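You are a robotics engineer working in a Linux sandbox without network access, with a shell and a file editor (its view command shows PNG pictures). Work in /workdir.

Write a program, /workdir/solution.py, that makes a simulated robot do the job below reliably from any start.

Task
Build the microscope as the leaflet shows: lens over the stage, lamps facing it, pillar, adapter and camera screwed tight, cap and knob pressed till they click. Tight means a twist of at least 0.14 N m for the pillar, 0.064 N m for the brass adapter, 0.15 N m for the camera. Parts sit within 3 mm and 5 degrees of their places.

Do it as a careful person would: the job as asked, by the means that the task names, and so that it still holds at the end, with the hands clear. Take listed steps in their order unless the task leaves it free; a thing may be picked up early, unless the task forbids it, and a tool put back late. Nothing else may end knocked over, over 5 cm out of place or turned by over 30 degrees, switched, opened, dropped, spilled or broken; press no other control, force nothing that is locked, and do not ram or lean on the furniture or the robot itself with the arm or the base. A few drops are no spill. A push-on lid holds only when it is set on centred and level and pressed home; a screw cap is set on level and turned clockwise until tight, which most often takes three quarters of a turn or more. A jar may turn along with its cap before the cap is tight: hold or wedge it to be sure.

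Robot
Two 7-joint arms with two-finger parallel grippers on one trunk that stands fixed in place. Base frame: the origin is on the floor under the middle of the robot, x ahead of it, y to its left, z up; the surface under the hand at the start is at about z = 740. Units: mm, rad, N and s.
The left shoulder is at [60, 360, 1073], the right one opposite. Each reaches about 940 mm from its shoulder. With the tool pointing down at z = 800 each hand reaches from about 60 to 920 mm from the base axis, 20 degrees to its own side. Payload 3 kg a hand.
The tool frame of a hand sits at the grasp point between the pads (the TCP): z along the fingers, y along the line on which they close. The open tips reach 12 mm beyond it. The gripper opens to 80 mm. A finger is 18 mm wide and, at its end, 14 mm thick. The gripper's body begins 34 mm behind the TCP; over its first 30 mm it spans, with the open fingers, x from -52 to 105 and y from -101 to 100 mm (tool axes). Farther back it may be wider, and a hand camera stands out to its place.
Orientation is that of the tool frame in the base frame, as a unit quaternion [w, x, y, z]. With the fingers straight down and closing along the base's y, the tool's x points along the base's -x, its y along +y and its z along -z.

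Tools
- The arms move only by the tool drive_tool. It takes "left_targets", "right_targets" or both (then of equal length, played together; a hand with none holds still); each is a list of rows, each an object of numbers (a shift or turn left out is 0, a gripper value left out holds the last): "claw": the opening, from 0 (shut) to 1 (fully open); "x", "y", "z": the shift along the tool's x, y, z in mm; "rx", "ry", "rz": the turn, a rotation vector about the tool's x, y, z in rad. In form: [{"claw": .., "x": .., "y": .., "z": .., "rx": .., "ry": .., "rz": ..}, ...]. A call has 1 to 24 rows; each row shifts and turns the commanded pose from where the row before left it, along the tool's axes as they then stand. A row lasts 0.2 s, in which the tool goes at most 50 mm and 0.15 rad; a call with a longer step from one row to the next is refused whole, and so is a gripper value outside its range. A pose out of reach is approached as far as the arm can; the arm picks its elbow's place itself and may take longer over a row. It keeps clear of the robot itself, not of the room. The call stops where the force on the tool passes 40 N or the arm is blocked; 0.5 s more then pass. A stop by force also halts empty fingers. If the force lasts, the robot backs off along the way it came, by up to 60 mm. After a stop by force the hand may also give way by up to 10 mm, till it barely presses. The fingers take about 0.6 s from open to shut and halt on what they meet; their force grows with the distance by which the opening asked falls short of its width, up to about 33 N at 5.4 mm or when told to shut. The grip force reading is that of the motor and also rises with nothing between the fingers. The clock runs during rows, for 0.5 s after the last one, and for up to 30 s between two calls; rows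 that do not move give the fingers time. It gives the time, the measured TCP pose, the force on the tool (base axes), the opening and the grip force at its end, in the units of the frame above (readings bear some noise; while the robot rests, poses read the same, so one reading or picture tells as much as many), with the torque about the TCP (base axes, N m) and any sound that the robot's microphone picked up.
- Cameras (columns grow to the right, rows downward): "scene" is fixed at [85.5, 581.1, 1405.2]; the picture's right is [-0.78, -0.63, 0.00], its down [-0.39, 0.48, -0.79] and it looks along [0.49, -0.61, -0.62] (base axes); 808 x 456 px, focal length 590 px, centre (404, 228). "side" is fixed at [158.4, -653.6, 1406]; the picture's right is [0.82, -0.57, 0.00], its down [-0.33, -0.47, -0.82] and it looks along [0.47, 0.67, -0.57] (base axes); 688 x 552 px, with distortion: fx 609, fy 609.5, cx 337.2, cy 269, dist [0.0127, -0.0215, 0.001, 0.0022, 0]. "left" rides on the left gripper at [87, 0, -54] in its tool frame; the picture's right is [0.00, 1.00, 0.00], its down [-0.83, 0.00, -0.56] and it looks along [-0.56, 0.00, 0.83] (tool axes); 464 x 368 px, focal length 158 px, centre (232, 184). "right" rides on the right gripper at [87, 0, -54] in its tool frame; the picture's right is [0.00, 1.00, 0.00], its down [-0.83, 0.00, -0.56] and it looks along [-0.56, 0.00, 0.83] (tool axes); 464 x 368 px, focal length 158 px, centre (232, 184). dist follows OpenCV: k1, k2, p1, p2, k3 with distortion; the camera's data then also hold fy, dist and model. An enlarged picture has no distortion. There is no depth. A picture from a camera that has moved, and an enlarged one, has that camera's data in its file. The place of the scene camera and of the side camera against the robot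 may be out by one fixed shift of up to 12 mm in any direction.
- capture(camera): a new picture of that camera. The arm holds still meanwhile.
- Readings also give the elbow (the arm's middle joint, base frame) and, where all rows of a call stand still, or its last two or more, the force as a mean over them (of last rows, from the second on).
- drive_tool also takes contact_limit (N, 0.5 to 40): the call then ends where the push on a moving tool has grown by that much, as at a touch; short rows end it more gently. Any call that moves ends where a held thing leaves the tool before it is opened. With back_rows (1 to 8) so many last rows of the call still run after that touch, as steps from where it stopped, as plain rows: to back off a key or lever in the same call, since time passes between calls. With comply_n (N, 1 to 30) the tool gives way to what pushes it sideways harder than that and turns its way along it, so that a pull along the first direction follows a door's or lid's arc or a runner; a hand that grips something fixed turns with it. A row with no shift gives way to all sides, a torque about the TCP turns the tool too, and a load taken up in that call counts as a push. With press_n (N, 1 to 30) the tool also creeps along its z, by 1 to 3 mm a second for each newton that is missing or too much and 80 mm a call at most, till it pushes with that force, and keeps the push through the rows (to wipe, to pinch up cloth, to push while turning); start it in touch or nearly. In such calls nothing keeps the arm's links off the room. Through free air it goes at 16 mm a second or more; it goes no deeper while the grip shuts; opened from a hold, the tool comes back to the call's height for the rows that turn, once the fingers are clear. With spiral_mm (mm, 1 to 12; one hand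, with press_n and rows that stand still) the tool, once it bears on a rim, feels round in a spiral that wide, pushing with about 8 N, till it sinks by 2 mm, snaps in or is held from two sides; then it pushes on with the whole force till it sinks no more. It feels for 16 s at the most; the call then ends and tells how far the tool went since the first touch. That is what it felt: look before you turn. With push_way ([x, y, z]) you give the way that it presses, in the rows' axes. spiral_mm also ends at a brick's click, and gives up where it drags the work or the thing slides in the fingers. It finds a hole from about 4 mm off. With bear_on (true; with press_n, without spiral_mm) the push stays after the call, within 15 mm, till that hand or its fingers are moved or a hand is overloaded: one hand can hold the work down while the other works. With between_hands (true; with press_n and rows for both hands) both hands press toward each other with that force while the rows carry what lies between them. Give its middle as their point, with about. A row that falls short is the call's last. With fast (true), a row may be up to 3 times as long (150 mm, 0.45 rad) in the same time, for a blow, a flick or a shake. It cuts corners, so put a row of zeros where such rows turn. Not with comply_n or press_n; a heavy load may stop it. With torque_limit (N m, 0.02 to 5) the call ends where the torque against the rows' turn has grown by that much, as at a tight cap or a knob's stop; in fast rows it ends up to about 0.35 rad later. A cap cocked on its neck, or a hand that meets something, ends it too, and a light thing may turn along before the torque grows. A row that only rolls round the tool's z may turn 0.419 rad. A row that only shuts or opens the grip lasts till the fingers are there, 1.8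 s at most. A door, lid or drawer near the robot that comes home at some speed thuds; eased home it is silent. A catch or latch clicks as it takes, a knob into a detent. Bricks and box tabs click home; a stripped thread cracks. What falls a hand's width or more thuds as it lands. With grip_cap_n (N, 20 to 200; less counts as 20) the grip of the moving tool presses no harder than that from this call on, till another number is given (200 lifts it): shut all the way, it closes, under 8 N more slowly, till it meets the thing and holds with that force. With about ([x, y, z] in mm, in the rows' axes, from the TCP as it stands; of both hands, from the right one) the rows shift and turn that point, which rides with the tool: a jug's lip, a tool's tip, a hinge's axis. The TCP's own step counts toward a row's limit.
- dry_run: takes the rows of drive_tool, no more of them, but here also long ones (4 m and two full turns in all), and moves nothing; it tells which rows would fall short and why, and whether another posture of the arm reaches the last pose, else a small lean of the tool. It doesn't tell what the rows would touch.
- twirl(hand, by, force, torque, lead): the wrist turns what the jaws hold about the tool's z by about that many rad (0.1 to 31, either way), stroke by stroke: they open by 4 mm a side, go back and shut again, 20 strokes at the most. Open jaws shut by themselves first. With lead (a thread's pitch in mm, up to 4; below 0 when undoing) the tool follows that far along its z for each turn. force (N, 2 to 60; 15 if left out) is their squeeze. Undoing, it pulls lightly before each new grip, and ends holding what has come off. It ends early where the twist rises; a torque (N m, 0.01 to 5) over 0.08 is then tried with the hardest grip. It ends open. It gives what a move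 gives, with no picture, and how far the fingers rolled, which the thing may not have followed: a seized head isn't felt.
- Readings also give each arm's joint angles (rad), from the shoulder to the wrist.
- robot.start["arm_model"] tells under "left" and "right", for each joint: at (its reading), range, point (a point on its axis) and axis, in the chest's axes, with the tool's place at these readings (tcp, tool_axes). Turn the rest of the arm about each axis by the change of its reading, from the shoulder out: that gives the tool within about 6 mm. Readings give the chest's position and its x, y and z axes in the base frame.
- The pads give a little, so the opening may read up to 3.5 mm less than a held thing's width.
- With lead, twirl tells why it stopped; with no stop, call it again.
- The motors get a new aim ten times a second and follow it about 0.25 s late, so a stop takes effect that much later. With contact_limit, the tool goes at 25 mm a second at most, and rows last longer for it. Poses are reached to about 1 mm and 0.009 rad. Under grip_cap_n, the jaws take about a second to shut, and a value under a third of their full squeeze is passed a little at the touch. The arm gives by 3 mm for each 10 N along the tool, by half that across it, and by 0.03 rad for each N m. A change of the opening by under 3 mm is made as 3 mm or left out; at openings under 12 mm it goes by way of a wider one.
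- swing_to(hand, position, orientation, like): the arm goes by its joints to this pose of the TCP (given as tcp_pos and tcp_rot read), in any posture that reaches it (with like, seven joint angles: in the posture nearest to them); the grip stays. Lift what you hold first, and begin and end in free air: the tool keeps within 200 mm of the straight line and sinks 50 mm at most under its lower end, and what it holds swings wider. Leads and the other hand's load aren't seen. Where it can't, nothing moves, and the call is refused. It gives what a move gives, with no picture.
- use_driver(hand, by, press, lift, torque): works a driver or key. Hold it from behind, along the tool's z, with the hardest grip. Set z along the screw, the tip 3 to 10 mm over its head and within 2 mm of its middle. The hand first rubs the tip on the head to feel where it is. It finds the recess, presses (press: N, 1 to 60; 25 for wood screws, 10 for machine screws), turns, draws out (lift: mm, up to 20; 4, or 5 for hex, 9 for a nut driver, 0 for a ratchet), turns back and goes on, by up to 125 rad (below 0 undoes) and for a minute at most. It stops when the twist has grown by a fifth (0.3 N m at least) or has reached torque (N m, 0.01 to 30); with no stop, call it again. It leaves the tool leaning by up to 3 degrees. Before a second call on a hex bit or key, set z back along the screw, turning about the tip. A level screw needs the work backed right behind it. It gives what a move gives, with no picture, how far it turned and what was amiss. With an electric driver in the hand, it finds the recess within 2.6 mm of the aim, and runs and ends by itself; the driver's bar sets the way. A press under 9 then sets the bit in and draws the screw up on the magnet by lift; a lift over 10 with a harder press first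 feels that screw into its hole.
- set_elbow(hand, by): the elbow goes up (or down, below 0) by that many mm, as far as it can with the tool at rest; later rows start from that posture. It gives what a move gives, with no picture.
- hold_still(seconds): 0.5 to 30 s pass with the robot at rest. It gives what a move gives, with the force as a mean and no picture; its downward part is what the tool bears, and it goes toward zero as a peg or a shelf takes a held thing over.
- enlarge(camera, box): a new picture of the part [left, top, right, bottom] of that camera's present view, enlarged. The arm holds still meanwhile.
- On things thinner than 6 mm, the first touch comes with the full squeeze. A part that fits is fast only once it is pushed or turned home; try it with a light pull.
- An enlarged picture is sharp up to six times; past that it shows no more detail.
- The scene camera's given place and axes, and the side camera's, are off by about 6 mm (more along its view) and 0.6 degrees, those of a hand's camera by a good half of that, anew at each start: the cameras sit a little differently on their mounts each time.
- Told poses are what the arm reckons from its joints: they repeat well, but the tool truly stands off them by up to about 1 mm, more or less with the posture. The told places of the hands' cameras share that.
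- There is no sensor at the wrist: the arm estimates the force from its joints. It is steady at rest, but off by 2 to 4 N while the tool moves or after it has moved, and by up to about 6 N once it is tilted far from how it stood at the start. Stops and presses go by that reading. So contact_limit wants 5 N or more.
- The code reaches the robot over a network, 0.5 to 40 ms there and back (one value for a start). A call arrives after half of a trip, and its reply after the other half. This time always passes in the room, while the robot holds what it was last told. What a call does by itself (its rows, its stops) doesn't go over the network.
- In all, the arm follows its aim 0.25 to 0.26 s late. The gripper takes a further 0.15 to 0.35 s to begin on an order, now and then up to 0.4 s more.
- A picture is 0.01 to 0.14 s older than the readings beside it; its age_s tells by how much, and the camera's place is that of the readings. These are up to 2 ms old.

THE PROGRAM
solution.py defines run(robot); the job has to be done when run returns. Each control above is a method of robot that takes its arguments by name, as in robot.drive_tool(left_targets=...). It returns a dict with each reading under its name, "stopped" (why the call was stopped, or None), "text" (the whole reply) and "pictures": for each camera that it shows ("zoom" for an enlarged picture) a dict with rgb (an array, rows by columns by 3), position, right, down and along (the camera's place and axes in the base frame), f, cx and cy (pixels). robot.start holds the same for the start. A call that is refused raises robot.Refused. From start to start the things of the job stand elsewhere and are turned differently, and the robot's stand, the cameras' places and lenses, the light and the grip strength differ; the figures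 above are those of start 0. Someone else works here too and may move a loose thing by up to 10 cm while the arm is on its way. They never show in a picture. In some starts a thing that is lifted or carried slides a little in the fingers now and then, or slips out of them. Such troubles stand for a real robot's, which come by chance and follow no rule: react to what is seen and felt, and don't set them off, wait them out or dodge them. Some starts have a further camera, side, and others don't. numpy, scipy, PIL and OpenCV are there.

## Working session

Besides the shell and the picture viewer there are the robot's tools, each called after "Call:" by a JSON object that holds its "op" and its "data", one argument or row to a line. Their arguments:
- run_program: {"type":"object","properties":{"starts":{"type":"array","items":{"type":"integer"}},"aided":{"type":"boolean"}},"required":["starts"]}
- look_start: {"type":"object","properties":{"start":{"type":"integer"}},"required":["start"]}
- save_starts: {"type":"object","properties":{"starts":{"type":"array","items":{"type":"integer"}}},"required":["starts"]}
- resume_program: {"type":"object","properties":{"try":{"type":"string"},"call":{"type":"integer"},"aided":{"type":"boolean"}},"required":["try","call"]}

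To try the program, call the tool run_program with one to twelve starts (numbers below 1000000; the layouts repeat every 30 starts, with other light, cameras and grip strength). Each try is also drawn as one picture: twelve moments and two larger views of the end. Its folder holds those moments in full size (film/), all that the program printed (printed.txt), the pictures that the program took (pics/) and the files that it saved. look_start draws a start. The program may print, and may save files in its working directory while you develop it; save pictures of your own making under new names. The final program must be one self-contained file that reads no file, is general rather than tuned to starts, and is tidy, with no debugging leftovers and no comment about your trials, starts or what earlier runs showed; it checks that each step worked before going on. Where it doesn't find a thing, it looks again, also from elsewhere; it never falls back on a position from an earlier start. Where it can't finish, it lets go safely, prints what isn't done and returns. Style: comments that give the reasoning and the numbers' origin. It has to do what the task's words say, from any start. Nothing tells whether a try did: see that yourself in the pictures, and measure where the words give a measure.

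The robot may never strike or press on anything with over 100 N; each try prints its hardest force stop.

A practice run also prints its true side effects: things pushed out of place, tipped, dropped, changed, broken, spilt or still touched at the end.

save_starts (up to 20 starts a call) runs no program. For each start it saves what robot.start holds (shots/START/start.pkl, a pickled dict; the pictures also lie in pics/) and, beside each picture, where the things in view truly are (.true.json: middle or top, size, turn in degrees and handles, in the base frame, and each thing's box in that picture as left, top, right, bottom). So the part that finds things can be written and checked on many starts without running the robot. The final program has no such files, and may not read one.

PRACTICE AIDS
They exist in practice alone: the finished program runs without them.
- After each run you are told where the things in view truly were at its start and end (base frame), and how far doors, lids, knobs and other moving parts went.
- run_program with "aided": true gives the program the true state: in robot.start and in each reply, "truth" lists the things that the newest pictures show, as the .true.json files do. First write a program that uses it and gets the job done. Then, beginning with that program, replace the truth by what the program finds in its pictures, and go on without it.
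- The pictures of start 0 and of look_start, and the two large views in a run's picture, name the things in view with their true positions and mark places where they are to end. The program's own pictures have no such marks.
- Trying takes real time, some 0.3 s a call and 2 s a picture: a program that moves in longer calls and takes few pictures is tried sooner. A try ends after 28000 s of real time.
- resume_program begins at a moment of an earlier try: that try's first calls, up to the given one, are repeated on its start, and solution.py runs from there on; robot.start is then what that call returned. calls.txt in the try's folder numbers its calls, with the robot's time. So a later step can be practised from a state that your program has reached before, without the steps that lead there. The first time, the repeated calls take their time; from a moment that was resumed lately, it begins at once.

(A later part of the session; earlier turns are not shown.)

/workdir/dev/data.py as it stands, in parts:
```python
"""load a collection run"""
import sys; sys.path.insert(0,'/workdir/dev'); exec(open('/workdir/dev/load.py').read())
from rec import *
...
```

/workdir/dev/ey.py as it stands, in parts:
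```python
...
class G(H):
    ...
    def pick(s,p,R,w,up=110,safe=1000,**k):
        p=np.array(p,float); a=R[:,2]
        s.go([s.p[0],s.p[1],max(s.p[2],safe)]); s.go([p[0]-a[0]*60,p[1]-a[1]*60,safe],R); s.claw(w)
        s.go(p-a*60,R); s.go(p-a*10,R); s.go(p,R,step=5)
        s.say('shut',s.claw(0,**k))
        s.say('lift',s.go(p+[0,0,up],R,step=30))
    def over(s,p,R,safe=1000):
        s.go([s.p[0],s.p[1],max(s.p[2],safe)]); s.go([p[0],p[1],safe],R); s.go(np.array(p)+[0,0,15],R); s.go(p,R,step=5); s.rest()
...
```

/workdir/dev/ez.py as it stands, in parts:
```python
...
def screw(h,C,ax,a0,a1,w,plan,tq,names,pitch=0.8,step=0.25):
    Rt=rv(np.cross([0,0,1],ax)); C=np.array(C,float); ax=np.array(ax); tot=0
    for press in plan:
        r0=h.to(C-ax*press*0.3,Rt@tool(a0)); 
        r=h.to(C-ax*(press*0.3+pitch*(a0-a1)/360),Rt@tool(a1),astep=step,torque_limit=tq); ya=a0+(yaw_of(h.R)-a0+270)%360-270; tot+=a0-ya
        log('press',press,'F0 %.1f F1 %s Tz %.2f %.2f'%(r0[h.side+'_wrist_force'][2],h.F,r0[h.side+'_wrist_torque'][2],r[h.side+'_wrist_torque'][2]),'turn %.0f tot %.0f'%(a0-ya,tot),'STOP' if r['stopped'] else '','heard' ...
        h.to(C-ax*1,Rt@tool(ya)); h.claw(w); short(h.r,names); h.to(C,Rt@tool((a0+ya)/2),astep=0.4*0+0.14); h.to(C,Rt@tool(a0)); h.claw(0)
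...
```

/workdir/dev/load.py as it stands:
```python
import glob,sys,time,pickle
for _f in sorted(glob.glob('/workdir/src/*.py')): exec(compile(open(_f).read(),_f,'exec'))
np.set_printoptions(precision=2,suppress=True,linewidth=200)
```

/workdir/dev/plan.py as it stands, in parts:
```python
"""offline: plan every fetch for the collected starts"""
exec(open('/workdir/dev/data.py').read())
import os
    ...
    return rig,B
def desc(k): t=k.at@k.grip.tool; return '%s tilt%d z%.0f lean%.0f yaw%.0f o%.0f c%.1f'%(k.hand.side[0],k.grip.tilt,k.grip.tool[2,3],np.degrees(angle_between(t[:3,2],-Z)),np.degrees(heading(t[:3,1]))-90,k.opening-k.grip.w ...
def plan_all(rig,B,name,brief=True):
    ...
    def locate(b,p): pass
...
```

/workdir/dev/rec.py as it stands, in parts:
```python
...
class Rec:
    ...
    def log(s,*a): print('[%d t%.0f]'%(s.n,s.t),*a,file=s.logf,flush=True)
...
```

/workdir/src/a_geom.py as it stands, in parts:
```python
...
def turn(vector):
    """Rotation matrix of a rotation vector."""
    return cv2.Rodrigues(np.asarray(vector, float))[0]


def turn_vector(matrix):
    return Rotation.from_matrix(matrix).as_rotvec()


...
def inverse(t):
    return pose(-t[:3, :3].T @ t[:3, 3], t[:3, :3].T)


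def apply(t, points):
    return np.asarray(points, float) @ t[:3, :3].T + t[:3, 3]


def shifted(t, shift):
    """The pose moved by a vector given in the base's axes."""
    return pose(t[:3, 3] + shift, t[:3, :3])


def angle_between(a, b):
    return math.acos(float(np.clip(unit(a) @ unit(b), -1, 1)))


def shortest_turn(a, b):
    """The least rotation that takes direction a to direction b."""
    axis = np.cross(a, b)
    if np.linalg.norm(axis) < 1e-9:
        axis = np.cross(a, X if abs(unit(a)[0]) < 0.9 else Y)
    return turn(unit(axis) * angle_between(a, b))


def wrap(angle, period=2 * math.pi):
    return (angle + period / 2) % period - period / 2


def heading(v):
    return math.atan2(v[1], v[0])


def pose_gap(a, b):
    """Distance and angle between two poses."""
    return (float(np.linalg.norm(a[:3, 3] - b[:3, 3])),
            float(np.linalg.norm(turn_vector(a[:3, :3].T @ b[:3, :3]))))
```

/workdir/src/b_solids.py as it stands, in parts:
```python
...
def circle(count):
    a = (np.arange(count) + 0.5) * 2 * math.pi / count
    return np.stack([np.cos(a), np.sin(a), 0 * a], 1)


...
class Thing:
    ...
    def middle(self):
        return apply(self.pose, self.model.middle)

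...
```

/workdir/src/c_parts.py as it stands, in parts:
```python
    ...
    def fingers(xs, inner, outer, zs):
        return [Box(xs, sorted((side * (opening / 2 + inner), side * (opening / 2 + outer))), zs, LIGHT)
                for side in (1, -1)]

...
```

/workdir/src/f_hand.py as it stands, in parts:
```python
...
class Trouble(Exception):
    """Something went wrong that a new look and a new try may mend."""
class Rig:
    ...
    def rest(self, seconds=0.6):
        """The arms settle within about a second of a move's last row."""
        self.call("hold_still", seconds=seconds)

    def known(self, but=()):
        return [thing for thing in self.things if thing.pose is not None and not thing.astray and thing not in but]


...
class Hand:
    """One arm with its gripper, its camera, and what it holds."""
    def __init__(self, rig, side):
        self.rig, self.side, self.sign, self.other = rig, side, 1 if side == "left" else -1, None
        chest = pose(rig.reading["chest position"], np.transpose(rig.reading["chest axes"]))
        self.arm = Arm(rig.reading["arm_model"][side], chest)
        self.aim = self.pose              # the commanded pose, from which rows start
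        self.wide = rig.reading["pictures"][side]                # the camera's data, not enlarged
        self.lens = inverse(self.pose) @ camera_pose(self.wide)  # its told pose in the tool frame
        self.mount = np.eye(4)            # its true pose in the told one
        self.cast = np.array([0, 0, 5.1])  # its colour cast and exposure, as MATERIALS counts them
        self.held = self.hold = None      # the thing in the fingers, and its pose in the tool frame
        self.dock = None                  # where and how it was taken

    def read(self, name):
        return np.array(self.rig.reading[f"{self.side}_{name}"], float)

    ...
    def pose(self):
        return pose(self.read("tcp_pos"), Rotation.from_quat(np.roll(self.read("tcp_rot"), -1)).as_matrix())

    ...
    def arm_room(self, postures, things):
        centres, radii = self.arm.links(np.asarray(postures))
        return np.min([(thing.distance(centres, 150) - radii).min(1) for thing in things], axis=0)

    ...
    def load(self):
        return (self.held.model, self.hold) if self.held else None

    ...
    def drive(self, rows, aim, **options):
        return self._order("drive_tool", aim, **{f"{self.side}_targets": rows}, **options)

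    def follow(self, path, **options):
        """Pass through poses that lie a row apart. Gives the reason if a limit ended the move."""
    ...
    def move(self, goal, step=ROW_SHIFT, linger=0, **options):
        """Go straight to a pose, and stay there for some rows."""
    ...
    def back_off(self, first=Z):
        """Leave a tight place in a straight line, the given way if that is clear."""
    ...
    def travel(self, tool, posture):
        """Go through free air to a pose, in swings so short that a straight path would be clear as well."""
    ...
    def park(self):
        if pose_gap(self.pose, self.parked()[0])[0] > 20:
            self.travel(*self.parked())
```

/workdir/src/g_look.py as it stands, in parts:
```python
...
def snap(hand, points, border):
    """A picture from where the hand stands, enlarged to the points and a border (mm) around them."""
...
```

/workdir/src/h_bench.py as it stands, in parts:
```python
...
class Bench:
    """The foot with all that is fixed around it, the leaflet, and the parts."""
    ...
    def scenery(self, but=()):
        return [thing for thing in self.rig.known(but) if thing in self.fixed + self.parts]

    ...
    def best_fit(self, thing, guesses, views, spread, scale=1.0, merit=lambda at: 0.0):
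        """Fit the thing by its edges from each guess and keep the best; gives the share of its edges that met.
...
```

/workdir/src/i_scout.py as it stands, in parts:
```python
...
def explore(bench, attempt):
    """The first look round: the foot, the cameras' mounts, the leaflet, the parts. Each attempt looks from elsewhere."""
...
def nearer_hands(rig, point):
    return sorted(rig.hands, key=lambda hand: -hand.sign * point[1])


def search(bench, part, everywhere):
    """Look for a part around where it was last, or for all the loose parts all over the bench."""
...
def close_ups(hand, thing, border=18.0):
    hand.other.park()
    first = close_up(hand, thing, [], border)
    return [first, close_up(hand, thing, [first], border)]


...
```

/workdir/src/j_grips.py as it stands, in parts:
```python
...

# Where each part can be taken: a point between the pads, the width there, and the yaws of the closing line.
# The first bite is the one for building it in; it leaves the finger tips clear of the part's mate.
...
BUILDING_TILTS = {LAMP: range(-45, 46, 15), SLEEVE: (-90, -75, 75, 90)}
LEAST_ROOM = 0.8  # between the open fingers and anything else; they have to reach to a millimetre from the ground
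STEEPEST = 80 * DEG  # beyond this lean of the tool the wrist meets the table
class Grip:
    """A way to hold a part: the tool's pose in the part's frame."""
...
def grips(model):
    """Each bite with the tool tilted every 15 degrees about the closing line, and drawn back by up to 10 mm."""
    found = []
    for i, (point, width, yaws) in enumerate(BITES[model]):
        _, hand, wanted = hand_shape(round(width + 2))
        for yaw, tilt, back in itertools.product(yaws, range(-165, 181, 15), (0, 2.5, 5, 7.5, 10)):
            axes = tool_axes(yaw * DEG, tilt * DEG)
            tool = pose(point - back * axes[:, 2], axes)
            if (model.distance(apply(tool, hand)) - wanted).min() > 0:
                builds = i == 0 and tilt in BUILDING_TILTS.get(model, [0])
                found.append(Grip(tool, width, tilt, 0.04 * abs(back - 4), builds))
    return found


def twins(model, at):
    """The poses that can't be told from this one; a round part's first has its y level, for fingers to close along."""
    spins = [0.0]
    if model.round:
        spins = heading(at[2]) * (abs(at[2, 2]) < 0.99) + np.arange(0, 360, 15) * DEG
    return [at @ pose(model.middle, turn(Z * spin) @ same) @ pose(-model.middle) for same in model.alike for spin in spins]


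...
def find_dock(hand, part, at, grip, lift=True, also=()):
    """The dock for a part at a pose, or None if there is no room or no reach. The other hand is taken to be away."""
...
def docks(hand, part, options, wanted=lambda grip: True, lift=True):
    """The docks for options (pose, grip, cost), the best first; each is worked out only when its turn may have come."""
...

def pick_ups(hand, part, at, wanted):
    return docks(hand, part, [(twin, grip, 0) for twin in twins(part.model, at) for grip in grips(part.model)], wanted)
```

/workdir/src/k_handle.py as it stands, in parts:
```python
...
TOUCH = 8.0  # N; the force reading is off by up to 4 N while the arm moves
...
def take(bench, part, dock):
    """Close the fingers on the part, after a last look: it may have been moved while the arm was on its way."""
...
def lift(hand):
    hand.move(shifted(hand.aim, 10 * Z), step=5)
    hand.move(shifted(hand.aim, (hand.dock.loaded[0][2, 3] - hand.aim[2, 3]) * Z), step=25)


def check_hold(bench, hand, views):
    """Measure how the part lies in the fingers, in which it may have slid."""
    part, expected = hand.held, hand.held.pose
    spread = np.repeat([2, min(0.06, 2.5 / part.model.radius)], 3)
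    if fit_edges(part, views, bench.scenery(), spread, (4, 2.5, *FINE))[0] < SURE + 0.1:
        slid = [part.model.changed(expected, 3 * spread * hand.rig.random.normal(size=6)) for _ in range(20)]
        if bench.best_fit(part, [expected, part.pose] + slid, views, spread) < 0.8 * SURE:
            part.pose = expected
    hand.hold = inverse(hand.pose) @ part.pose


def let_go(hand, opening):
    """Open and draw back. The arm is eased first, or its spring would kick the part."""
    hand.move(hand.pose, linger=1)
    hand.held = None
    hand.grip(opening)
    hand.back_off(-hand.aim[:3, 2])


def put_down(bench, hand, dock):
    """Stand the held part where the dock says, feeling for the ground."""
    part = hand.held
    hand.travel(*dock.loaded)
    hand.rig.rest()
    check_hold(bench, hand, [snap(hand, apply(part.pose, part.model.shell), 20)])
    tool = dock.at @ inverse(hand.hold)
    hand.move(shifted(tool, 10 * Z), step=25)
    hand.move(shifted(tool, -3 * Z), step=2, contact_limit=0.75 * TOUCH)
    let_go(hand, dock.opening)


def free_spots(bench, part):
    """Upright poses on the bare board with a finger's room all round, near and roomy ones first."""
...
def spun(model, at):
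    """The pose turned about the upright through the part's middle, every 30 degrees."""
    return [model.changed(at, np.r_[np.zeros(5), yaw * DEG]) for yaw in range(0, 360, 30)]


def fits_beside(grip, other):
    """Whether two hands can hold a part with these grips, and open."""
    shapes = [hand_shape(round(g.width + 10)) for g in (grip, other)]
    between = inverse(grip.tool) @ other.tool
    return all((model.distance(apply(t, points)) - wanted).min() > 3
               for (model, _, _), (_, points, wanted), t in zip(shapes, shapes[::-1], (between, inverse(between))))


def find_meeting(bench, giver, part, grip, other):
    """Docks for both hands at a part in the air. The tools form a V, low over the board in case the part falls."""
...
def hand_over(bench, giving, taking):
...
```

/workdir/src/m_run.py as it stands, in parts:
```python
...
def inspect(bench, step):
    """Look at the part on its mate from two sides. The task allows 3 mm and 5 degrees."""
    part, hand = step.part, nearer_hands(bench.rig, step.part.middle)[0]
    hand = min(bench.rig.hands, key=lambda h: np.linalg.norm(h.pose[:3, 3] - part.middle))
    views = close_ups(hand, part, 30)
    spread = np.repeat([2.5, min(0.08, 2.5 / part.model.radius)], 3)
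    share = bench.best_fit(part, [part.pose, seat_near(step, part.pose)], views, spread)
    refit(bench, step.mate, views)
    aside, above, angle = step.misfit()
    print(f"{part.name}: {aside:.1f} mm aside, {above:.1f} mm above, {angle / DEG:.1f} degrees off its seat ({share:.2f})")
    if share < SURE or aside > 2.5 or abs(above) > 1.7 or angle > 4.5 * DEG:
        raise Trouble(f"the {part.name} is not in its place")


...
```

```bash
cd /workdir; python3 - <<'E'
import re
def sub(f,a,b,n=1):
    s=open(f).read(); assert s.count(a)>=1,(f,a); open(f,'w').write(s.replace(a,b) if n==0 else s.replace(a,b,n))
f='src/j_grips.py'; s=open(f).read()
a=s.index('# Where each part'); b=s.index('LEAST_ROOM =')
s=s[:a]+'''# Where each part can be taken: a point between the pads, the width there, the yaws of the closing line, and the tilts
# with which it can be built in from there. Most parts go in from straight above, so that they can be pressed and
# turned. A lamp only drops in and may be held aslant; the sleeve is held from the side, as the pillar passes through.
ASLANT = range(-75, 76, 15)
BITES = {
    DISC: [((0, 0, 8), 58, [0], [0])],
    KNOB: [((0, 0, 11), 21.7, [0], [0])],
    PILLAR: [((0, 0, 151), 25, [0], [0]), ((0, 0, 95), 25, [0], [])],
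    SLEEVE: [((0, 0, 60), 36, [0], [-90, -75, 75, 90]), ((0, 0, 25), 36, [0], [])],
    FOCUS_ARM: [((-PILLAR_X, 0, 8), 56, [0, 180], [0]), ((0, 0, 20), 42, [0, 180], [])],
    CAP: [((0, 0, 10), 30, [0], [0])],
    LENS: [((0, 0, 63), 50, [0], [0]), ((0, 0, 40), 39.8, [0], []), ((0, 0, 22), 39.8, [0], [])],
    ADAPTER: [((0, 0, 19), 34, [0], [0]), ((0, 0, 6), 34, [0], [])],
    CAMERA: [((0, 0, 32), 44, [0], [0]), ((0, 0, 19), 44, [0], [])],
    LAMP: [((0, 0, 50), 17.5, [0, 180], ASLANT), ((0, 0, 23), 17.5, [0, 90, 180, 270], ASLANT)]}
'''+s[b:]
s=s.replace("for i, (point, width, yaws) in enumerate(BITES[model]):","for point, width, yaws, building in BITES[model]:")
s=s.replace('''                builds = i == 0 and tilt in BUILDING_TILTS.get(model, [0])
                found.append(Grip(tool, width, tilt, 0.04 * abs(back - 4), builds))''','''                found.append(Grip(tool, width, tilt, 0.04 * abs(back - 4), tilt in building))''')
s=s[:s.index('def pick_ups')]+'''def pick_ups(hand, part, at, wanted=lambda grip: True, lift=True):
    options = [(twin, grip, 0) for twin in twins(part.model, at) for grip in grips(part.model)]
    return docks(hand, part, options, wanted, lift)
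'''
open(f,'w').write(s)

f='src/k_handle.py'
sub(f,'def let_go(hand, opening):','def let_go(hand):')
sub(f,'''    hand.held = None
    hand.grip(opening)
    hand.back_off''','''    hand.held = None
    hand.grip(hand.dock.opening)
    hand.back_off''')
sub(f,'''    part = hand.held
    hand.travel(*dock.loaded)''','''    part, hand.dock = hand.held, dock
    hand.travel(*dock.loaded)''')
sub(f,'let_go(hand, dock.opening)','let_go(hand)')
E
cat > src/l_steps.py <<'E'
# ----------------------------------------------------------------------------
# The leaflet's steps
# ----------------------------------------------------------------------------

SLIDES = {SLEEVE: (0, 10, 20, 30), LAMP: (0, 3, 6)}  # heights over the seat at which these may be left to slide home


class Step:
    """A part and its seat in the frame of its mate. Entry is the height over the seat at which the two first meet.

    Click is the force that presses the part home. A thread is (length, turns, push, twist): the part is turned with
    that push till the twist has grown by that much."""

    def __init__(self, part, mate, seat, entry, click=None, thread=None):
        self.part, self.mate, self.offset, self.entry, self.click, self.thread = part, mate, seat, entry, click, thread
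        self.free = part.model.round or bool(thread)  # it may sit at any yaw
        self.clicked = False

    @property
    def seat(self):
        return self.mate.pose @ self.offset

    def seat_near(self, at):
        """The seat, turned to the yaw of the given pose if that is free."""
        seat = self.seat
        return pose(seat[:3, 3], shortest_turn(at[:3, 2], seat[:3, 2]) @ at[:3, :3]) if self.free else seat

    def places(self, grip):
        """Options for docks at the seat."""
        heights = SLIDES.get(self.part.model, (0,))
        return [(self.seat @ pose(height * Z, turn(Z * yaw * DEG)), grip, 0.4 * i)
                for yaw in (range(0, 360, 15) if self.free else [0]) for i, height in enumerate(heights)]

    def misfit(self):
        """How the part lies to its seat: off the axis, above it, and the angle. The focus arm's swing is left out."""
        model, seat = self.part.model, self.seat
        off = max((inverse(seat) @ twin for twin in twins(model, self.part.pose)), key=lambda t: t[2, 2])
        angle = angle_between(off[:3, 2], Z) if self.free or model is FOCUS_ARM else pose_gap(np.eye(4), off)[1]
        return math.hypot(off[0, 3], off[1, 3]), off[2, 3], angle

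    def engaged(self):
        """Whether the part is on its mate, if perhaps not home."""
        aside, above, angle = self.misfit()
        return aside < 3 and -3 < above < min(self.entry - 2, 30) and angle < 8 * DEG


def leaflet_steps(bench):
    """The leaflet's order. The seats follow from the parts' sizes, the threads' turns from their length and pitch.

    The lens turns in its ring unless it is pushed down, by 0.011 N m for each newton: 27 N hold it against
    0.3 N m, twice what the camera needs, and beyond that it slips, which spares the threads."""
    foot, part = bench.foot, {p.name: p for p in bench.parts}
    lamps = sorted((p for p in bench.parts if p.model is LAMP), key=lambda p: 0 if p.pose is None else -p.middle[1])
    pillar = part["pillar"]
    return [Step(part["disc"], foot, pose(-4.7 * Z), 4.7),
            *[Step(lamp, foot, pose((0, side * SOCKET_Y, 1.5), turn(-side * 90 * DEG * Z)), 13.5)
              for lamp, side in zip(lamps, (1, -1))],
            Step(part["knob"], foot, pose((*SHAFT, 2)), 9, click=18),
            Step(pillar, foot, pose((PILLAR_X, 0, 4)), 11.6, thread=(6, 4, 8, 0.3)),
            Step(part["sleeve"], pillar, np.eye(4), 178),
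            Step(part["focus arm"], pillar, pose(70 * Z), 108),
            Step(part["cap"], pillar, pose(170 * Z), 8, click=20),
            Step(part["lens"], part["focus arm"], pose((-PILLAR_X, 0, RING_TOP - 55)), 55),
            Step(part["adapter"], part["lens"], pose(67 * Z), 6, thread=(2, 3, 27, 0.22)),
            Step(part["camera"], part["adapter"], pose(30 * Z), 6, thread=(2, 3, 27, 0.22))]
E
cat > src/m_fetch.py <<'E'
# ----------------------------------------------------------------------------
# Getting a part into a grip from which it can be built in
# ----------------------------------------------------------------------------

def pick_up(bench, part, dock):
    dock.hand.other.park()
    take(bench, part, dock)
    lift(dock.hand)
    return dock.hand


def fetch(bench, step):
    """Take the part with a grip from which it can be built in: at once if it lies well, else after standing it
    upright on the board, else by passing it to the other hand. Gives the hand that has it."""
    part, model = step.part, step.part.model

    @functools.lru_cache(maxsize=None)
    def builds(hand, grip):
        return grip.builds and any(find_dock(hand, part, at, grip) for at, _, _ in step.places(grip)
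                                   if (at @ grip.tool)[2, 2] < -math.cos(STEEPEST))

    def at_once(hand, at):
        return next(pick_ups(hand, part, at, functools.partial(builds, hand)), None)

    def by_standing(hand):
        spots = (spot for spot in free_spots(bench, part)[:40] if at_once(hand, spot) or at_once(hand.other, spot))
        picks = pick_ups(hand, part, part.pose, lambda grip: abs(grip.tilt) <= 60)
        picks = list({dock.grip: dock for dock in list(itertools.islice(picks, 8))[::-1]}.values())[::-1]
        for spot in itertools.islice(spots, 8 if picks else 0):
            for dock in picks:
                down = next(docks(hand, part, [(at, dock.grip, 0) for at in spun(model, spot)]), None)
                if down:
                    return dock, down

    @functools.lru_cache(maxsize=None)
    def partners(hand, grip):
        spins = [pose(rotation=turn(Z * yaw * DEG)) for yaw in (range(0, 360, 90) if step.free else [0])]
        found = [(spin, own) for own in sorted(grips(model), key=lambda g: g.cost + abs(g.tilt) / 60) for spin in spins
                 if own.builds and fits_beside(grip, Grip(spin @ own.tool, own.width)) and builds(hand.other, own)]
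        return found[:3]

    def by_passing(hand):
        for dock in itertools.islice(pick_ups(hand, part, part.pose, functools.partial(partners, hand)), 6):
            for spin, own in partners(hand, dock.grip):
                meeting = find_meeting(bench, hand, part, dock.grip, Grip(spin @ own.tool, own.width))
                if meeting:
                    meeting[1].at, meeting[1].grip = meeting[1].at @ spin, own
                    return dock, meeting

    def first(way):
        return next(filter(None, map(way, nearer_hands(bench.rig, part.middle))), None)

    for _ in range(3):
        if dock := first(lambda hand: at_once(hand, part.pose)):
            return pick_up(bench, part, dock)
        if model is not LAMP and (plan := first(by_standing)):  # a lamp would have to balance on its plug
            put_down(bench, pick_up(bench, part, plan[0]), plan[1])
            locate(bench, part)
        elif plan := first(by_passing):
            hand = pick_up(bench, part, plan[0])
            hand_over(bench, *plan[1])
            return hand.other
        else:
            break
    raise Trouble(f"there is no way to take the {part.name}")


def regrip(bench, step):
    """Take a part that is on its mate already, to press or turn it home."""
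    for hand in nearer_hands(bench.rig, step.part.middle):
        for dock in pick_ups(hand, step.part, step.part.pose, lambda grip: grip.builds, lift=False):
            hand.other.park()
            take(bench, step.part, dock)
            return hand
    raise Trouble(f"there is no way to take the {step.part.name} where it sits")
E
cat > src/n_insert.py <<'E'
# ----------------------------------------------------------------------------
# Putting a part in, pressing it and screwing it tight
# ----------------------------------------------------------------------------

HOVER = 14.0  # how far over its mate a part is held while both are measured
GIVE = 0.4    # mm by which arm, pads and microscope give for each newton of push
STROKE_STEP = 10 * DEG


def refit(bench, thing, views):
    """Measure a thing that is in place anew: it may have been pushed a little, and each posture sees it a little off."""
    before = thing.pose
    spread = {FOOT: (1.5, 1.5, 0.6, 5e-4, 5e-4, 0.005), PILLAR: (1, 1, 0.6, 0.002, 0.002, 1e-4)}.get(
        thing.model, (2, 2, 0.8, 0.01, 0.01, 0.03))
    if fit_edges(thing, views, bench.scenery(), spread, (3, 2, *FINE))[0] < 0.8 * SURE:
        thing.pose = before


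def insert(bench, hand, step):
    """Line the held part up over its mate by sight, and lower it by feel."""
    part, rig = step.part, hand.rig
    dock = next(docks(hand, part, step.places(hand.dock.grip)), None)
    if not dock:
        raise Trouble(f"there is no room to put the {part.name} in")
    hand.dock, over = dock, pose((step.entry + HOVER) * Z)
    depth = step.thread[0] if step.thread else (inverse(step.seat) @ dock.at)[2, 3]
    hand.other.park()
    hand.travel(*dock.loaded)
    hand.move(step.seat_near(dock.at) @ over @ inverse(hand.hold))
    if step.thread:  # begin with a long stroke, so that the thread has caught before the fingers open
        hand.follow(arc(hand, part.pose, turning_room(hand, dock.at)[1]))
    for _ in range(3):
        for _ in range(3):
            rig.rest()
            joint = np.vstack([apply(at, circle(8) * 15) for at in (step.seat @ pose(step.entry * Z), part.pose)])
            views = [snap(hand, joint, 28)]
            if part.model.radius > 30:  # more of it shows in a picture of its own
                views.append(snap(hand, apply(part.pose, part.model.shell), 20))
            check_hold(bench, hand, views)
            refit(bench, step.mate, views)
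            seat = step.seat_near(part.pose)
            error, _ = pose_gap(part.pose, seat @ over)
            hand.move(seat @ over @ inverse(hand.hold))
            if error < 3:
                break
        if lower(hand, step, seat, depth):
            return
        hand.move(shifted(hand.aim, seat[:3, 2] * (over[2, 3] - (inverse(seat) @ part.pose)[2, 3])), step=10)
    raise Trouble(f"the {part.name} does not go in")


def lower(hand, step, seat, depth):
    """Lower the part till it is that high over its seat, or till it clicks. Where it bears on a rim, feel for the
    hole. Gives whether it got there."""
    axis, clicks = seat[:3, 2], hand.rig.clicks

    def there():
        step.clicked |= hand.rig.clicks > clicks
        return step.clicked if step.click else (inverse(seat) @ step.part.pose)[2, 3] < depth + 2

    for force in (step.click or TOUCH) + np.array([0, 5, 0]):
        # Aim a little too deep, so that the touch ends the move, unless the fingers would meet something there.
        drop = (inverse(seat) @ hand.aim @ hand.hold)[2, 3] - depth + (0 if step.part.model in SLIDES else 2.5)
        hand.move(shifted(hand.aim, -axis * drop), step=4, contact_limit=TOUCH)
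        if there():
            break
        if not hand.drive([{}] * 3, hand.pose, press_n=float(force), spiral_mm=4,
                          push_way=(-axis @ hand.aim[:3, :3]).tolist()):
            # With no stop the robot goes on aiming as deep as it pressed.
            hand.move(shifted(hand.aim, axis * GIVE * force), linger=2)
            hand.aim = hand.pose
        if there():
            break
    return there()


def arc(hand, frame, angle, advance=0.0):
    """The tool's path as it turns about a frame's z (anticlockwise) and sinks along it."""
    levers = np.linalg.norm(np.cross(hand.aim[:3, 3] - frame[:3, 3], frame[:3, 2]))
    count = max(1, math.ceil(abs(angle) * max(1 / ROW_TURN, levers / 4)))
    return [frame @ pose(-Z * advance * share, turn(Z * angle * share)) @ inverse(frame) @ hand.aim
            for share in np.arange(1, count + 1) / count]


def turning_opening(hand):
    """The camera's corners need the full opening to pass between the fingers."""
    return hand.dock.grip.width + 10 if hand.held.model.round else FULL_OPENING


def turning_room(hand, at):
    """How far the hand can turn about the part's axis, clockwise (below 0) and back; half a turn in all at most."""
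    things, grip, ends = hand.rig.known(but=[hand.held]), hand.dock.grip, []
    for way in (-1, 1):
        angles, q = way * STROKE_STEP * np.arange(1, 19), hand.posture
        tools = [at @ pose(rotation=turn(Z * angle)) @ grip.tool for angle in angles]
        room = np.minimum(*[hand.room(tools, things, width) for width in (turning_opening(hand), grip.width)])
        ends.append(0.0)
        for angle, tool, gap in zip(angles, tools, room):
            q = hand.arm.follow(q, [tool]) if gap > 3 else None
            if q is None or hand.arm_room(q, things)[0] < 5 or not hand.arm.low[6] + 0.1 < q[0, 6] < hand.arm.high[6] - 0.1:
                break
            q, ends[-1] = q[0], angle
    low = max(ends[0], min(ends[1] - math.pi, -math.pi / 2))
    return low, min(ends[1], low + math.pi)


def push(hand, axis, force):
    """Press along the axis by position. Press_n would leave the robot's aim at a depth that it doesn't tell."""
    hand.move(hand.aim, linger=2)
    unloaded = hand.read("mean force") @ axis
    for _ in range(4):
        missing = force - (hand.read("mean force") @ axis - unloaded)
        if missing < 3:
            break
        hand.move(shifted(hand.aim, -axis * GIVE * min(missing, 18)), linger=3)


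def screw(hand, step):
    """Turn the part on, stroke by stroke. The torque reading is rough, so it is tight only when three strokes in a
    row have stopped against the twist, the last two at once."""
    part, grip, opening = step.part, hand.dock.grip, turning_opening(hand)
    length, turns, force, twist = step.thread
    frame = step.seat_near(part.pose)
    axis, pitch = frame[:3, 2], length / turns / (2 * math.pi)
    left = np.clip((part.pose - frame)[:3, 3] @ axis, 0, length) / pitch  # angle still to go, as far as it shows
    frame[:3, 3] = part.pose[:3, 3]
    low, high = turning_room(hand, frame)
    stride = STROKE_STEP if part.model.round else math.pi / 2  # the pads need the camera's faces
    if high - low < stride + 25 * DEG:
        raise Trouble(f"there is no room to turn the {part.name}")
    yaw, turned, stops = 0.0, 0.0, 0
    while stops < 3:
        if turned > (turns + 3) * 2 * math.pi:
            raise Trouble(f"the {part.name} does not come tight")
        if yaw - low < 25 * DEG:
            back = (high - yaw + 0.05) // stride * stride
            hand.held = None
            hand.grip(opening)
            hand.follow(arc(hand, frame, back))
            yaw += back
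            hand.move(frame @ pose(rotation=turn(Z * yaw)) @ grip.tool)
            hand.grip(0)
            hand.held, hand.hold = part, inverse(grip.tool)
        start, height = hand.pose, hand.aim[:3, 3] @ axis
        if stops or turned > left - 1.0:
            push(hand, axis, force)
        else:
            hand.move(shifted(hand.aim, -axis * GIVE * 5))
        advance = pitch * np.clip(left - turned, 0, yaw - low)
        stop = hand.follow(arc(hand, frame, low - yaw, advance), torque_limit=twist)
        done = 2 - wrap(2 + heading(frame[:3, :2].T @ hand.pose[:3, 0]) - heading(frame[:3, :2].T @ start[:3, 0]))
        stops = stops + 1 if stop and done < 20 * DEG else int(bool(stop))
        sunk = pitch * np.clip(left - turned, 0, max(done, 0))
        yaw, turned, frame = yaw - done, turned + max(done, 0.1), shifted(frame, -axis * sunk)
        hand.move(shifted(hand.pose, axis * (height - sunk - hand.pose[:3, 3] @ axis)), linger=1)
E
git rm -q --cached x 2>/dev/null; rm src/m_run.py
cat > src/o_run.py <<'E'
# ----------------------------------------------------------------------------
# The job
# ----------------------------------------------------------------------------

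RIDERS = (FOCUS_ARM, LENS, ADAPTER, CAMERA)  # the focus arm swings freely about the pillar, and these with it
TRIES = 5


def swing_of(bench):
    """The focus arm, and the angle about the pillar by which its ring is off the stage."""
    arm = next(part for part in bench.parts if part.model is FOCUS_ARM)
    ring = apply(inverse(bench.foot.pose) @ arm.pose, (-PILLAR_X, 0, RING_TOP))
    return arm, math.atan2(-ring[1], PILLAR_X - ring[0])


def carry_riders(bench, part, motion):
    for rider in {*bench.fixed, part}:
        if rider.model in RIDERS and not any(hand.held is rider for hand in bench.rig.hands):
            rider.pose = motion @ rider.pose


def centre_lens(bench, hand):
    """Swing the focus arm over the stage by the part that is still in the fingers."""
    arm, angle = swing_of(bench)
    if abs(angle) * PILLAR_X > 1:
        before = hand.pose
        hand.follow(arc(hand, pose(arm.pose[:3, 3]), -angle), contact_limit=1.5 * TOUCH)
        carry_riders(bench, hand.held, hand.pose @ inverse(before))


def measure_swing(bench, hand, part):
    """Find how far the focus arm has swung while it was worked on."""
    arm, _ = swing_of(bench)
    views, before = close_ups(hand, arm), arm.pose
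    views.append(snap(hand, apply(bench.foot.pose, FOOT.shell), 10))
    refit(bench, bench.foot, views[-1:])
    guesses = [before @ pose(rotation=turn(Z * angle * DEG)) for angle in range(-15, 16, 3)]
    share = bench.best_fit(arm, guesses, views[:-1], (1.5, 1.5, 1, 0.015, 0.015, 0.02))
    motion, arm.pose = arm.pose @ inverse(before), before
    if share > SURE:
        carry_riders(bench, part, motion)


def inspect(bench, hand, step):
    """Look at the part on its mate from two sides. The task allows 3 mm and 5 degrees."""
    part, model = step.part, step.part.model
    if model in RIDERS:
        measure_swing(bench, hand, part)
    views = close_ups(hand, part, 30)
    share = bench.best_fit(part, [part.pose, step.seat_near(part.pose)], views,
                           np.repeat([2, min(0.05, 2 / model.radius)], 3))
    refit(bench, step.mate, views)
    if model.round:  # its yaw doesn't show; what is built on it takes the foot's
        part.pose = pose(part.pose[:3, 3], shortest_turn(bench.foot.pose[:3, 2], part.pose[:3, 2]) @ bench.foot.pose[:3, :3])
    aside, above, angle = step.misfit()
    print(f"{part.name}: {aside:.1f} mm aside, {above:.1f} mm above, {angle / DEG:.1f} degrees off its seat ({share:.2f})")
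    if share < SURE or aside > 2.5 or abs(above) > 1.7 or angle > 4.5 * DEG:
        raise Trouble(f"the {part.name} is not in its place")
    if model in RIDERS and abs(swing_of(bench)[1]) * PILLAR_X > (2 if model is CAMERA else 6):
        raise Trouble("the lens is not over the stage")


def build_in(bench, step):
    part = step.part
    locate(bench, part)
    if step.engaged():
        hand = regrip(bench, step)
        if not step.thread and not lower(hand, step, step.seat_near(part.pose), 0):
            raise Trouble(f"the {part.name} does not go home")
    else:
        step.clicked = False
        hand = fetch(bench, step)
        insert(bench, hand, step)
    if step.thread:
        screw(hand, step)
    if part.model in RIDERS:
        centre_lens(bench, hand)
    let_go(hand)
    if part.model in SLIDES:
        part.pose = step.seat_near(part.pose)
    inspect(bench, hand, step)
    part.margin = 1.0
    bench.fixed.append(part)


def free_hands(bench, step):
    """After trouble: leave a part that is on its mate there, and put any other down."""
    for hand in bench.rig.hands:
        if hand.held and step.engaged():
            let_go(hand)
        elif hand.held:
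            lay_aside(bench, hand)


def persist(work, tidy):
    """Try the work till it goes without trouble. Gives whether it did."""
    for attempt in range(TRIES):
        try:
            tidy()
            work(attempt)
            return True
        except Trouble as trouble:
            print(f"Trouble: {trouble}.")
    return False


def run(robot):
    rig = Rig(robot)
    bench = Bench(rig)
    if not persist(lambda attempt: explore(bench, attempt), lambda: None):
        print("Not done: the kit was not found, and nothing was built.")
        return
    steps = leaflet_steps(bench)
    while steps and persist(lambda _: build_in(bench, steps[0]), lambda: free_hands(bench, steps[0])):
        steps.pop(0)
    persist(lambda _: [hand.park() for hand in rig.hands], lambda: steps and free_hands(bench, steps[0]))
    print("Not done: " + ", ".join(step.part.name for step in steps) + "." if steps else "The microscope is built.")
E
cat >> src/k_handle.py <<'E'


def lay_aside(bench, hand):
    hand.back_off()
    part = hand.held
    for spot in free_spots(bench, part)[:10]:
        for dock in docks(hand, part, [(at, hand.dock.grip, 0) for at in spun(part.model, spot)]):
            return put_down(bench, hand, dock)
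    raise Trouble("no place")
E
cat > dev/wrap.py <<'E'
"""development wrapper: logs and records a run of the program in src"""
import sys; sys.path.insert(0,'/workdir/dev')
exec(open('/workdir/dev/load.py').read())
from rec import Rec
import traceback
_run=run; G=globals(); S={}
def desc(k): t=k.at@k.grip.tool; return '%s tilt%d z%.0f lean%.0f yaw%.0f o%.0f c%.1f'%(k.hand.side[0],k.grip.tilt,k.grip.tool[2,3],np.degrees(angle_between(t[:3,2],-Z)),np.degrees(heading(t[:3,1]))-90,k.opening-k.grip.width,k.cost)
def show(a):
    if isinstance(a,Dock): return desc(a)
    if isinstance(a,Step): a=a.part
    if isinstance(a,Thing): return a.name+(' None' if a.pose is None else ' %s t%.0f'%(a.middle.round(1),np.degrees(angle_between(a.pose[:3,2],Z))))
    if isinstance(a,Hand): return a.side[0]
    if isinstance(a,(bool,int,float,np.bool_,np.floating)): return '%.2f'%a
    return ''
def traced(name,after=False):
    f=G[name]
    def g(*a,**k):
        if not after: S['R'].log(name,*filter(None,map(show,a)))
        r=f(*a,**k)
        if after: S['R'].log(name,*filter(None,map(show,a)),'->',show(r))
        return r
    G[name]=g
for n in 'take put_down hand_over insert screw regrip search lay_aside centre_lens shove'.split():
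    if n in G: traced(n)
for n in 'locate lower'.split(): traced(n,True)
def delta(a,b,m):
    return '%s %s'%((apply(b,m.middle)-apply(a,m.middle)).round(1),np.degrees(turn_vector(b[:3,:3]@a[:3,:3].T)).round(1))
def moved(name,pick):
    f=G[name]
    def g(*a,**k):
        t=pick(a); p=t.pose; r=f(*a,**k); S['R'].log('   ~',name,t.name,delta(p,t.pose,t.model),'%.2f'%S.get('share',0)); return r
    G[name]=g
_fit=fit_edges
def fit_edges(*a,**k):
    r=_fit(*a,**k); S['share']=r[0]; return r
moved('glance',lambda a:a[2]); moved('check_hold',lambda a:a[1].held); moved('refit',lambda a:a[1])
_order=Hand._order
def order(s,control,aim,**k):
    try: return _order(s,control,aim,**k)
    finally:
        st=s.rig.reading.get('stopped'); heard=re.search(r'heard:[^\n|]*',s.rig.reading.get('text',''))
        if st or heard or 'press_n' in k: S['R'].log('   !',s.side[0],s.pose[:3,3].round(1),'F',s.read('wrist_force').round(),'w%.1f'%s.width,(st or '')[:70],heard.group(0) if heard else '')
Hand._order=order
_build=build_in
def build_in(bench,step):
    S['bench']=bench
    pickle.dump(state(bench),open('state_%04d.pkl'%S['R'].n,'wb')); S['R'].log('=====',step.part.name,'cpu%.0f'%(time.process_time()-S['R'].cpu)); _build(bench,step)
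def state(B):
    return dict(things=[(t.name,t.pose,t.margin,t.astray,t in B.fixed) for t in B.fixed[:4]+B.parts],hands=[(h.mount,h.cast,h.lens,{k:v for k,v in h.wide.items()}) for h in B.rig.hands],arm=B.rig.reading['arm_model'],order=[B.parts.index(s.part) for s in S['steps']])
def restore(B,st):
    for t,(n,p,m,a,f) in zip(B.fixed[:4]+B.parts,st['things']):
        t.pose,t.margin,t.astray=p,m,a
        if f and t not in B.fixed: B.fixed.append(t)
    for h,(m,c,l,w) in zip(B.rig.hands,st['hands']): h.mount,h.cast,h.lens,h.wide=m,c,l,w
_steps=leaflet_steps
def leaflet_steps(B):
    S['steps']=_steps(B); return list(S['steps'])
def run(robot):
    R=S['R']=Rec(robot); G['print']=R.log
    try: _run(R)
    except Exception: R.log(traceback.format_exc())
    R.log('end cpu%.0f'%(time.process_time()-R.cpu))
E
cat > solution.py <<'E'
exec(open('/workdir/dev/wrap.py').read())
E
python3 -c "exec(open('solution.py').read())"
```

```text
(no output)
```

Call:
{"op": "run_program", "data": {
  "starts": [5,35,11]
}}

```text
start 5: the program ran to its end; ended at 1501 s after 955 calls; force stops 4, the hardest at 40 N; side effects: none; picture: runs/027_start5/film.png
truly, at the start (base frame, mm): stage disc middle [393.0, 225.0, 761.0], turned -90.0 degrees; lamp middle [352.0, 33.0, 757.0], turned -111.0 degrees; lamp middle [677.0, -226.0, 748.0], turned -40.0 degrees; height sleeve middle [669.0, 280.0, 775.0], turned -150.0 degrees; focus arm middle [479.0, 300.0, 765.0], turned -90.0 degrees; zoom lens middle [593.0, -45.0, 784.0], turned -90.0 degrees; dimmer knob middle [490.0, 384.0, 756.0], turned -15.0 degrees; pillar middle [593.0, 215.0, 837.0], turned -90.0 degrees; pillar cap middle [668.0, -122.0, 747.0], turned 47.0 degrees; brass adapter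 middle [578.0, -118.0, 766.0], turned 149.0 degrees; camera middle [499.0, -69.0, 771.0], turned 14.0 degrees; white charging lead middle [617.0, -310.0, 742.0]; small flat plug middle [716.0, -284.0, 744.0], turned -90.0 degrees; wide plug middle [717.0, -336.0, 744.0], turned -90.0 degrees; microscope foot middle [508.0, 85.0, 764.0], turned -90.0 degrees; microscope work board middle [493.0, 85.0, 751.0], turned -90.0 degrees
truly, at the end (base frame, mm): stage disc middle [487.0, 85.0, 765.0], turned -45.0 degrees; lamp middle [487.0, 137.0, 796.0], turned -90.0 degrees; lamp middle [487.0, 33.0, 796.0], turned 90.0 degrees; height sleeve middle [578.0, 86.0, 803.0], turned 164.0 degrees; focus arm middle [530.0, 77.0, 854.0], turned -81.0 degrees; zoom lens middle [489.0, 71.0, 833.0], turned 62.0 degrees; dimmer knob middle [439.0, 139.0, 775.0], turned 145.0 degrees; pillar middle [577.0, 85.0, 857.0], turned -17.0 degrees; pillar cap middle [577.0, 85.0, 945.0], turned 46.0 degrees; brass adapter middle [488.0, 71.0, 882.0], turned -11.0 degrees; camera middle [487.0, 70.0, 917.0], turned -2.0 degrees

start 35: the program ran to its end; ended at 1084 s after 618 calls; force stops 2, the hardest at 40 N; side effects: scope adapter is still touched; picture: runs/027_start35/film.png
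truly, at the start (base frame, mm): stage disc middle [393.0, 225.0, 761.0], turned -90.0 degrees; lamp middle [352.0, 33.0, 757.0], turned -111.0 degrees; lamp middle [677.0, -226.0, 748.0], turned -40.0 degrees; height sleeve middle [669.0, 279.0, 775.0], turned -151.0 degrees; focus arm middle [480.0, 300.0, 765.0], turned -90.0 degrees; zoom lens middle [593.0, -45.0, 784.0], turned -90.0 degrees; dimmer knob middle [490.0, 384.0, 756.0], turned -15.0 degrees; pillar middle [593.0, 215.0, 837.0], turned -90.0 degrees; pillar cap middle [667.0, -122.0, 747.0], turned 47.0 degrees; brass adapter middle [578.0, -118.0, 766.0], turned 149.0 degrees; camera middle [499.0, -69.0, 771.0], turned 14.0 degrees; small flat plug middle [716.0, -284.0, 744.0], turned -90.0 degrees; white charging lead middle [617.0, -310.0, 742.0]; wide plug middle [717.0, -336.0, 744.0], turned -90.0 degrees; microscope foot middle [508.0, 85.0, 764.0], turned -90.0 degrees; microscope leaflet middle [807.0, 68.0, 873.0], turned -91.0 degrees
truly, at the end (base frame, mm): stage disc middle [482.0, 84.0, 765.0], turned -45.0 degrees; lamp middle [482.0, 137.0, 796.0], turned -90.0 degrees; lamp middle [482.0, 32.0, 796.0], turned 90.0 degrees; height sleeve middle [571.0, 84.0, 803.0], turned 179.0 degrees; focus arm middle [528.0, 105.0, 854.0], turned -115.0 degrees; zoom lens middle [391.0, 499.0, 1097.0], turned -2.0 degrees; dimmer knob middle [434.0, 139.0, 775.0], turned 149.0 degrees; pillar middle [572.0, 84.0, 857.0], turned -16.0 degrees; pillar cap middle [572.0, 84.0, 945.0], turned 50.0 degrees; brass adapter middle [396.0, 500.0, 1147.0], turned -21.0 degrees; camera middle [500.0, -69.0, 771.0], turned 14.0 degrees

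start 11: the program ran to its end; ended at 1216 s after 787 calls; force stops 8, the hardest at 52 N; side effects: scope adapter is still touched; scope lamp0 is still touched; picture: runs/027_start11/film.png
truly, at the start (base frame, mm): stage disc middle [543.0, 125.0, 761.0], turned -90.0 degrees; lamp middle [663.0, -132.0, 757.0], turned 17.0 degrees; lamp middle [769.0, -353.0, 770.0], turned -43.0 degrees; height sleeve middle [739.0, 279.0, 783.0], turned -174.0 degrees; focus arm middle [629.0, 200.0, 765.0], turned -90.0 degrees; zoom lens middle [734.0, -190.0, 784.0], turned -19.0 degrees; dimmer knob middle [548.0, 291.0, 756.0], turned 146.0 degrees; pillar middle [743.0, 115.0, 837.0], turned -90.0 degrees; pillar cap middle [763.0, -269.0, 755.0], turned -178.0 degrees; brass adapter middle [831.0, -311.0, 758.0], turned -120.0 degrees; camera middle [520.0, 32.0, 771.0], turned 28.0 degrees; microscope foot middle [658.0, -15.0, 764.0], turned -90.0 degrees; microscope work board middle [643.0, -15.0, 751.0], turned -90.0 degrees; white charging lead middle [767.0, -410.0, 742.0]; small flat plug middle [866.0, -384.0, 744.0], turned -90.0 degrees; microscope leaflet middle [979.0, -44.0, 873.0], turned -103.0 degrees
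truly, at the end (base frame, mm): stage disc middle [633.0, -14.0, 765.0], turned -60.0 degrees; lamp middle [634.0, 37.0, 797.0], turned -90.0 degrees; lamp middle [633.0, -66.0, 796.0], turned 90.0 degrees; height sleeve middle [723.0, -14.0, 803.0], turned -161.0 degrees; focus arm middle [675.0, -6.0, 854.0], turned -100.0 degrees; zoom lens middle [627.0, 139.0, 782.0], turned 149.0 degrees; dimmer knob middle [585.0, 40.0, 775.0], turned -55.0 degrees; pillar middle [723.0, -14.0, 857.0], turned -3.0 degrees; pillar cap middle [723.0, -14.0, 945.0], turned -177.0 degrees; brass adapter middle [671.0, 128.0, 801.0], turned 95.0 degrees; camera middle [521.0, 32.0, 771.0], turned 28.0 degrees; microscope foot middle [661.0, -14.0, 764.0], turned -90.0 degrees; microscope work board middle [644.0, -14.0, 751.0], turned -90.0 degrees; screen mist middle [787.0, 325.0, 545.0], turned -95.0 degrees; microscope leaflet middle [979.0, -44.0, 873.0], turned -103.0 degrees; red dust brush middle [880.0, 346.0, 528.0], turned 1.0 degrees
```

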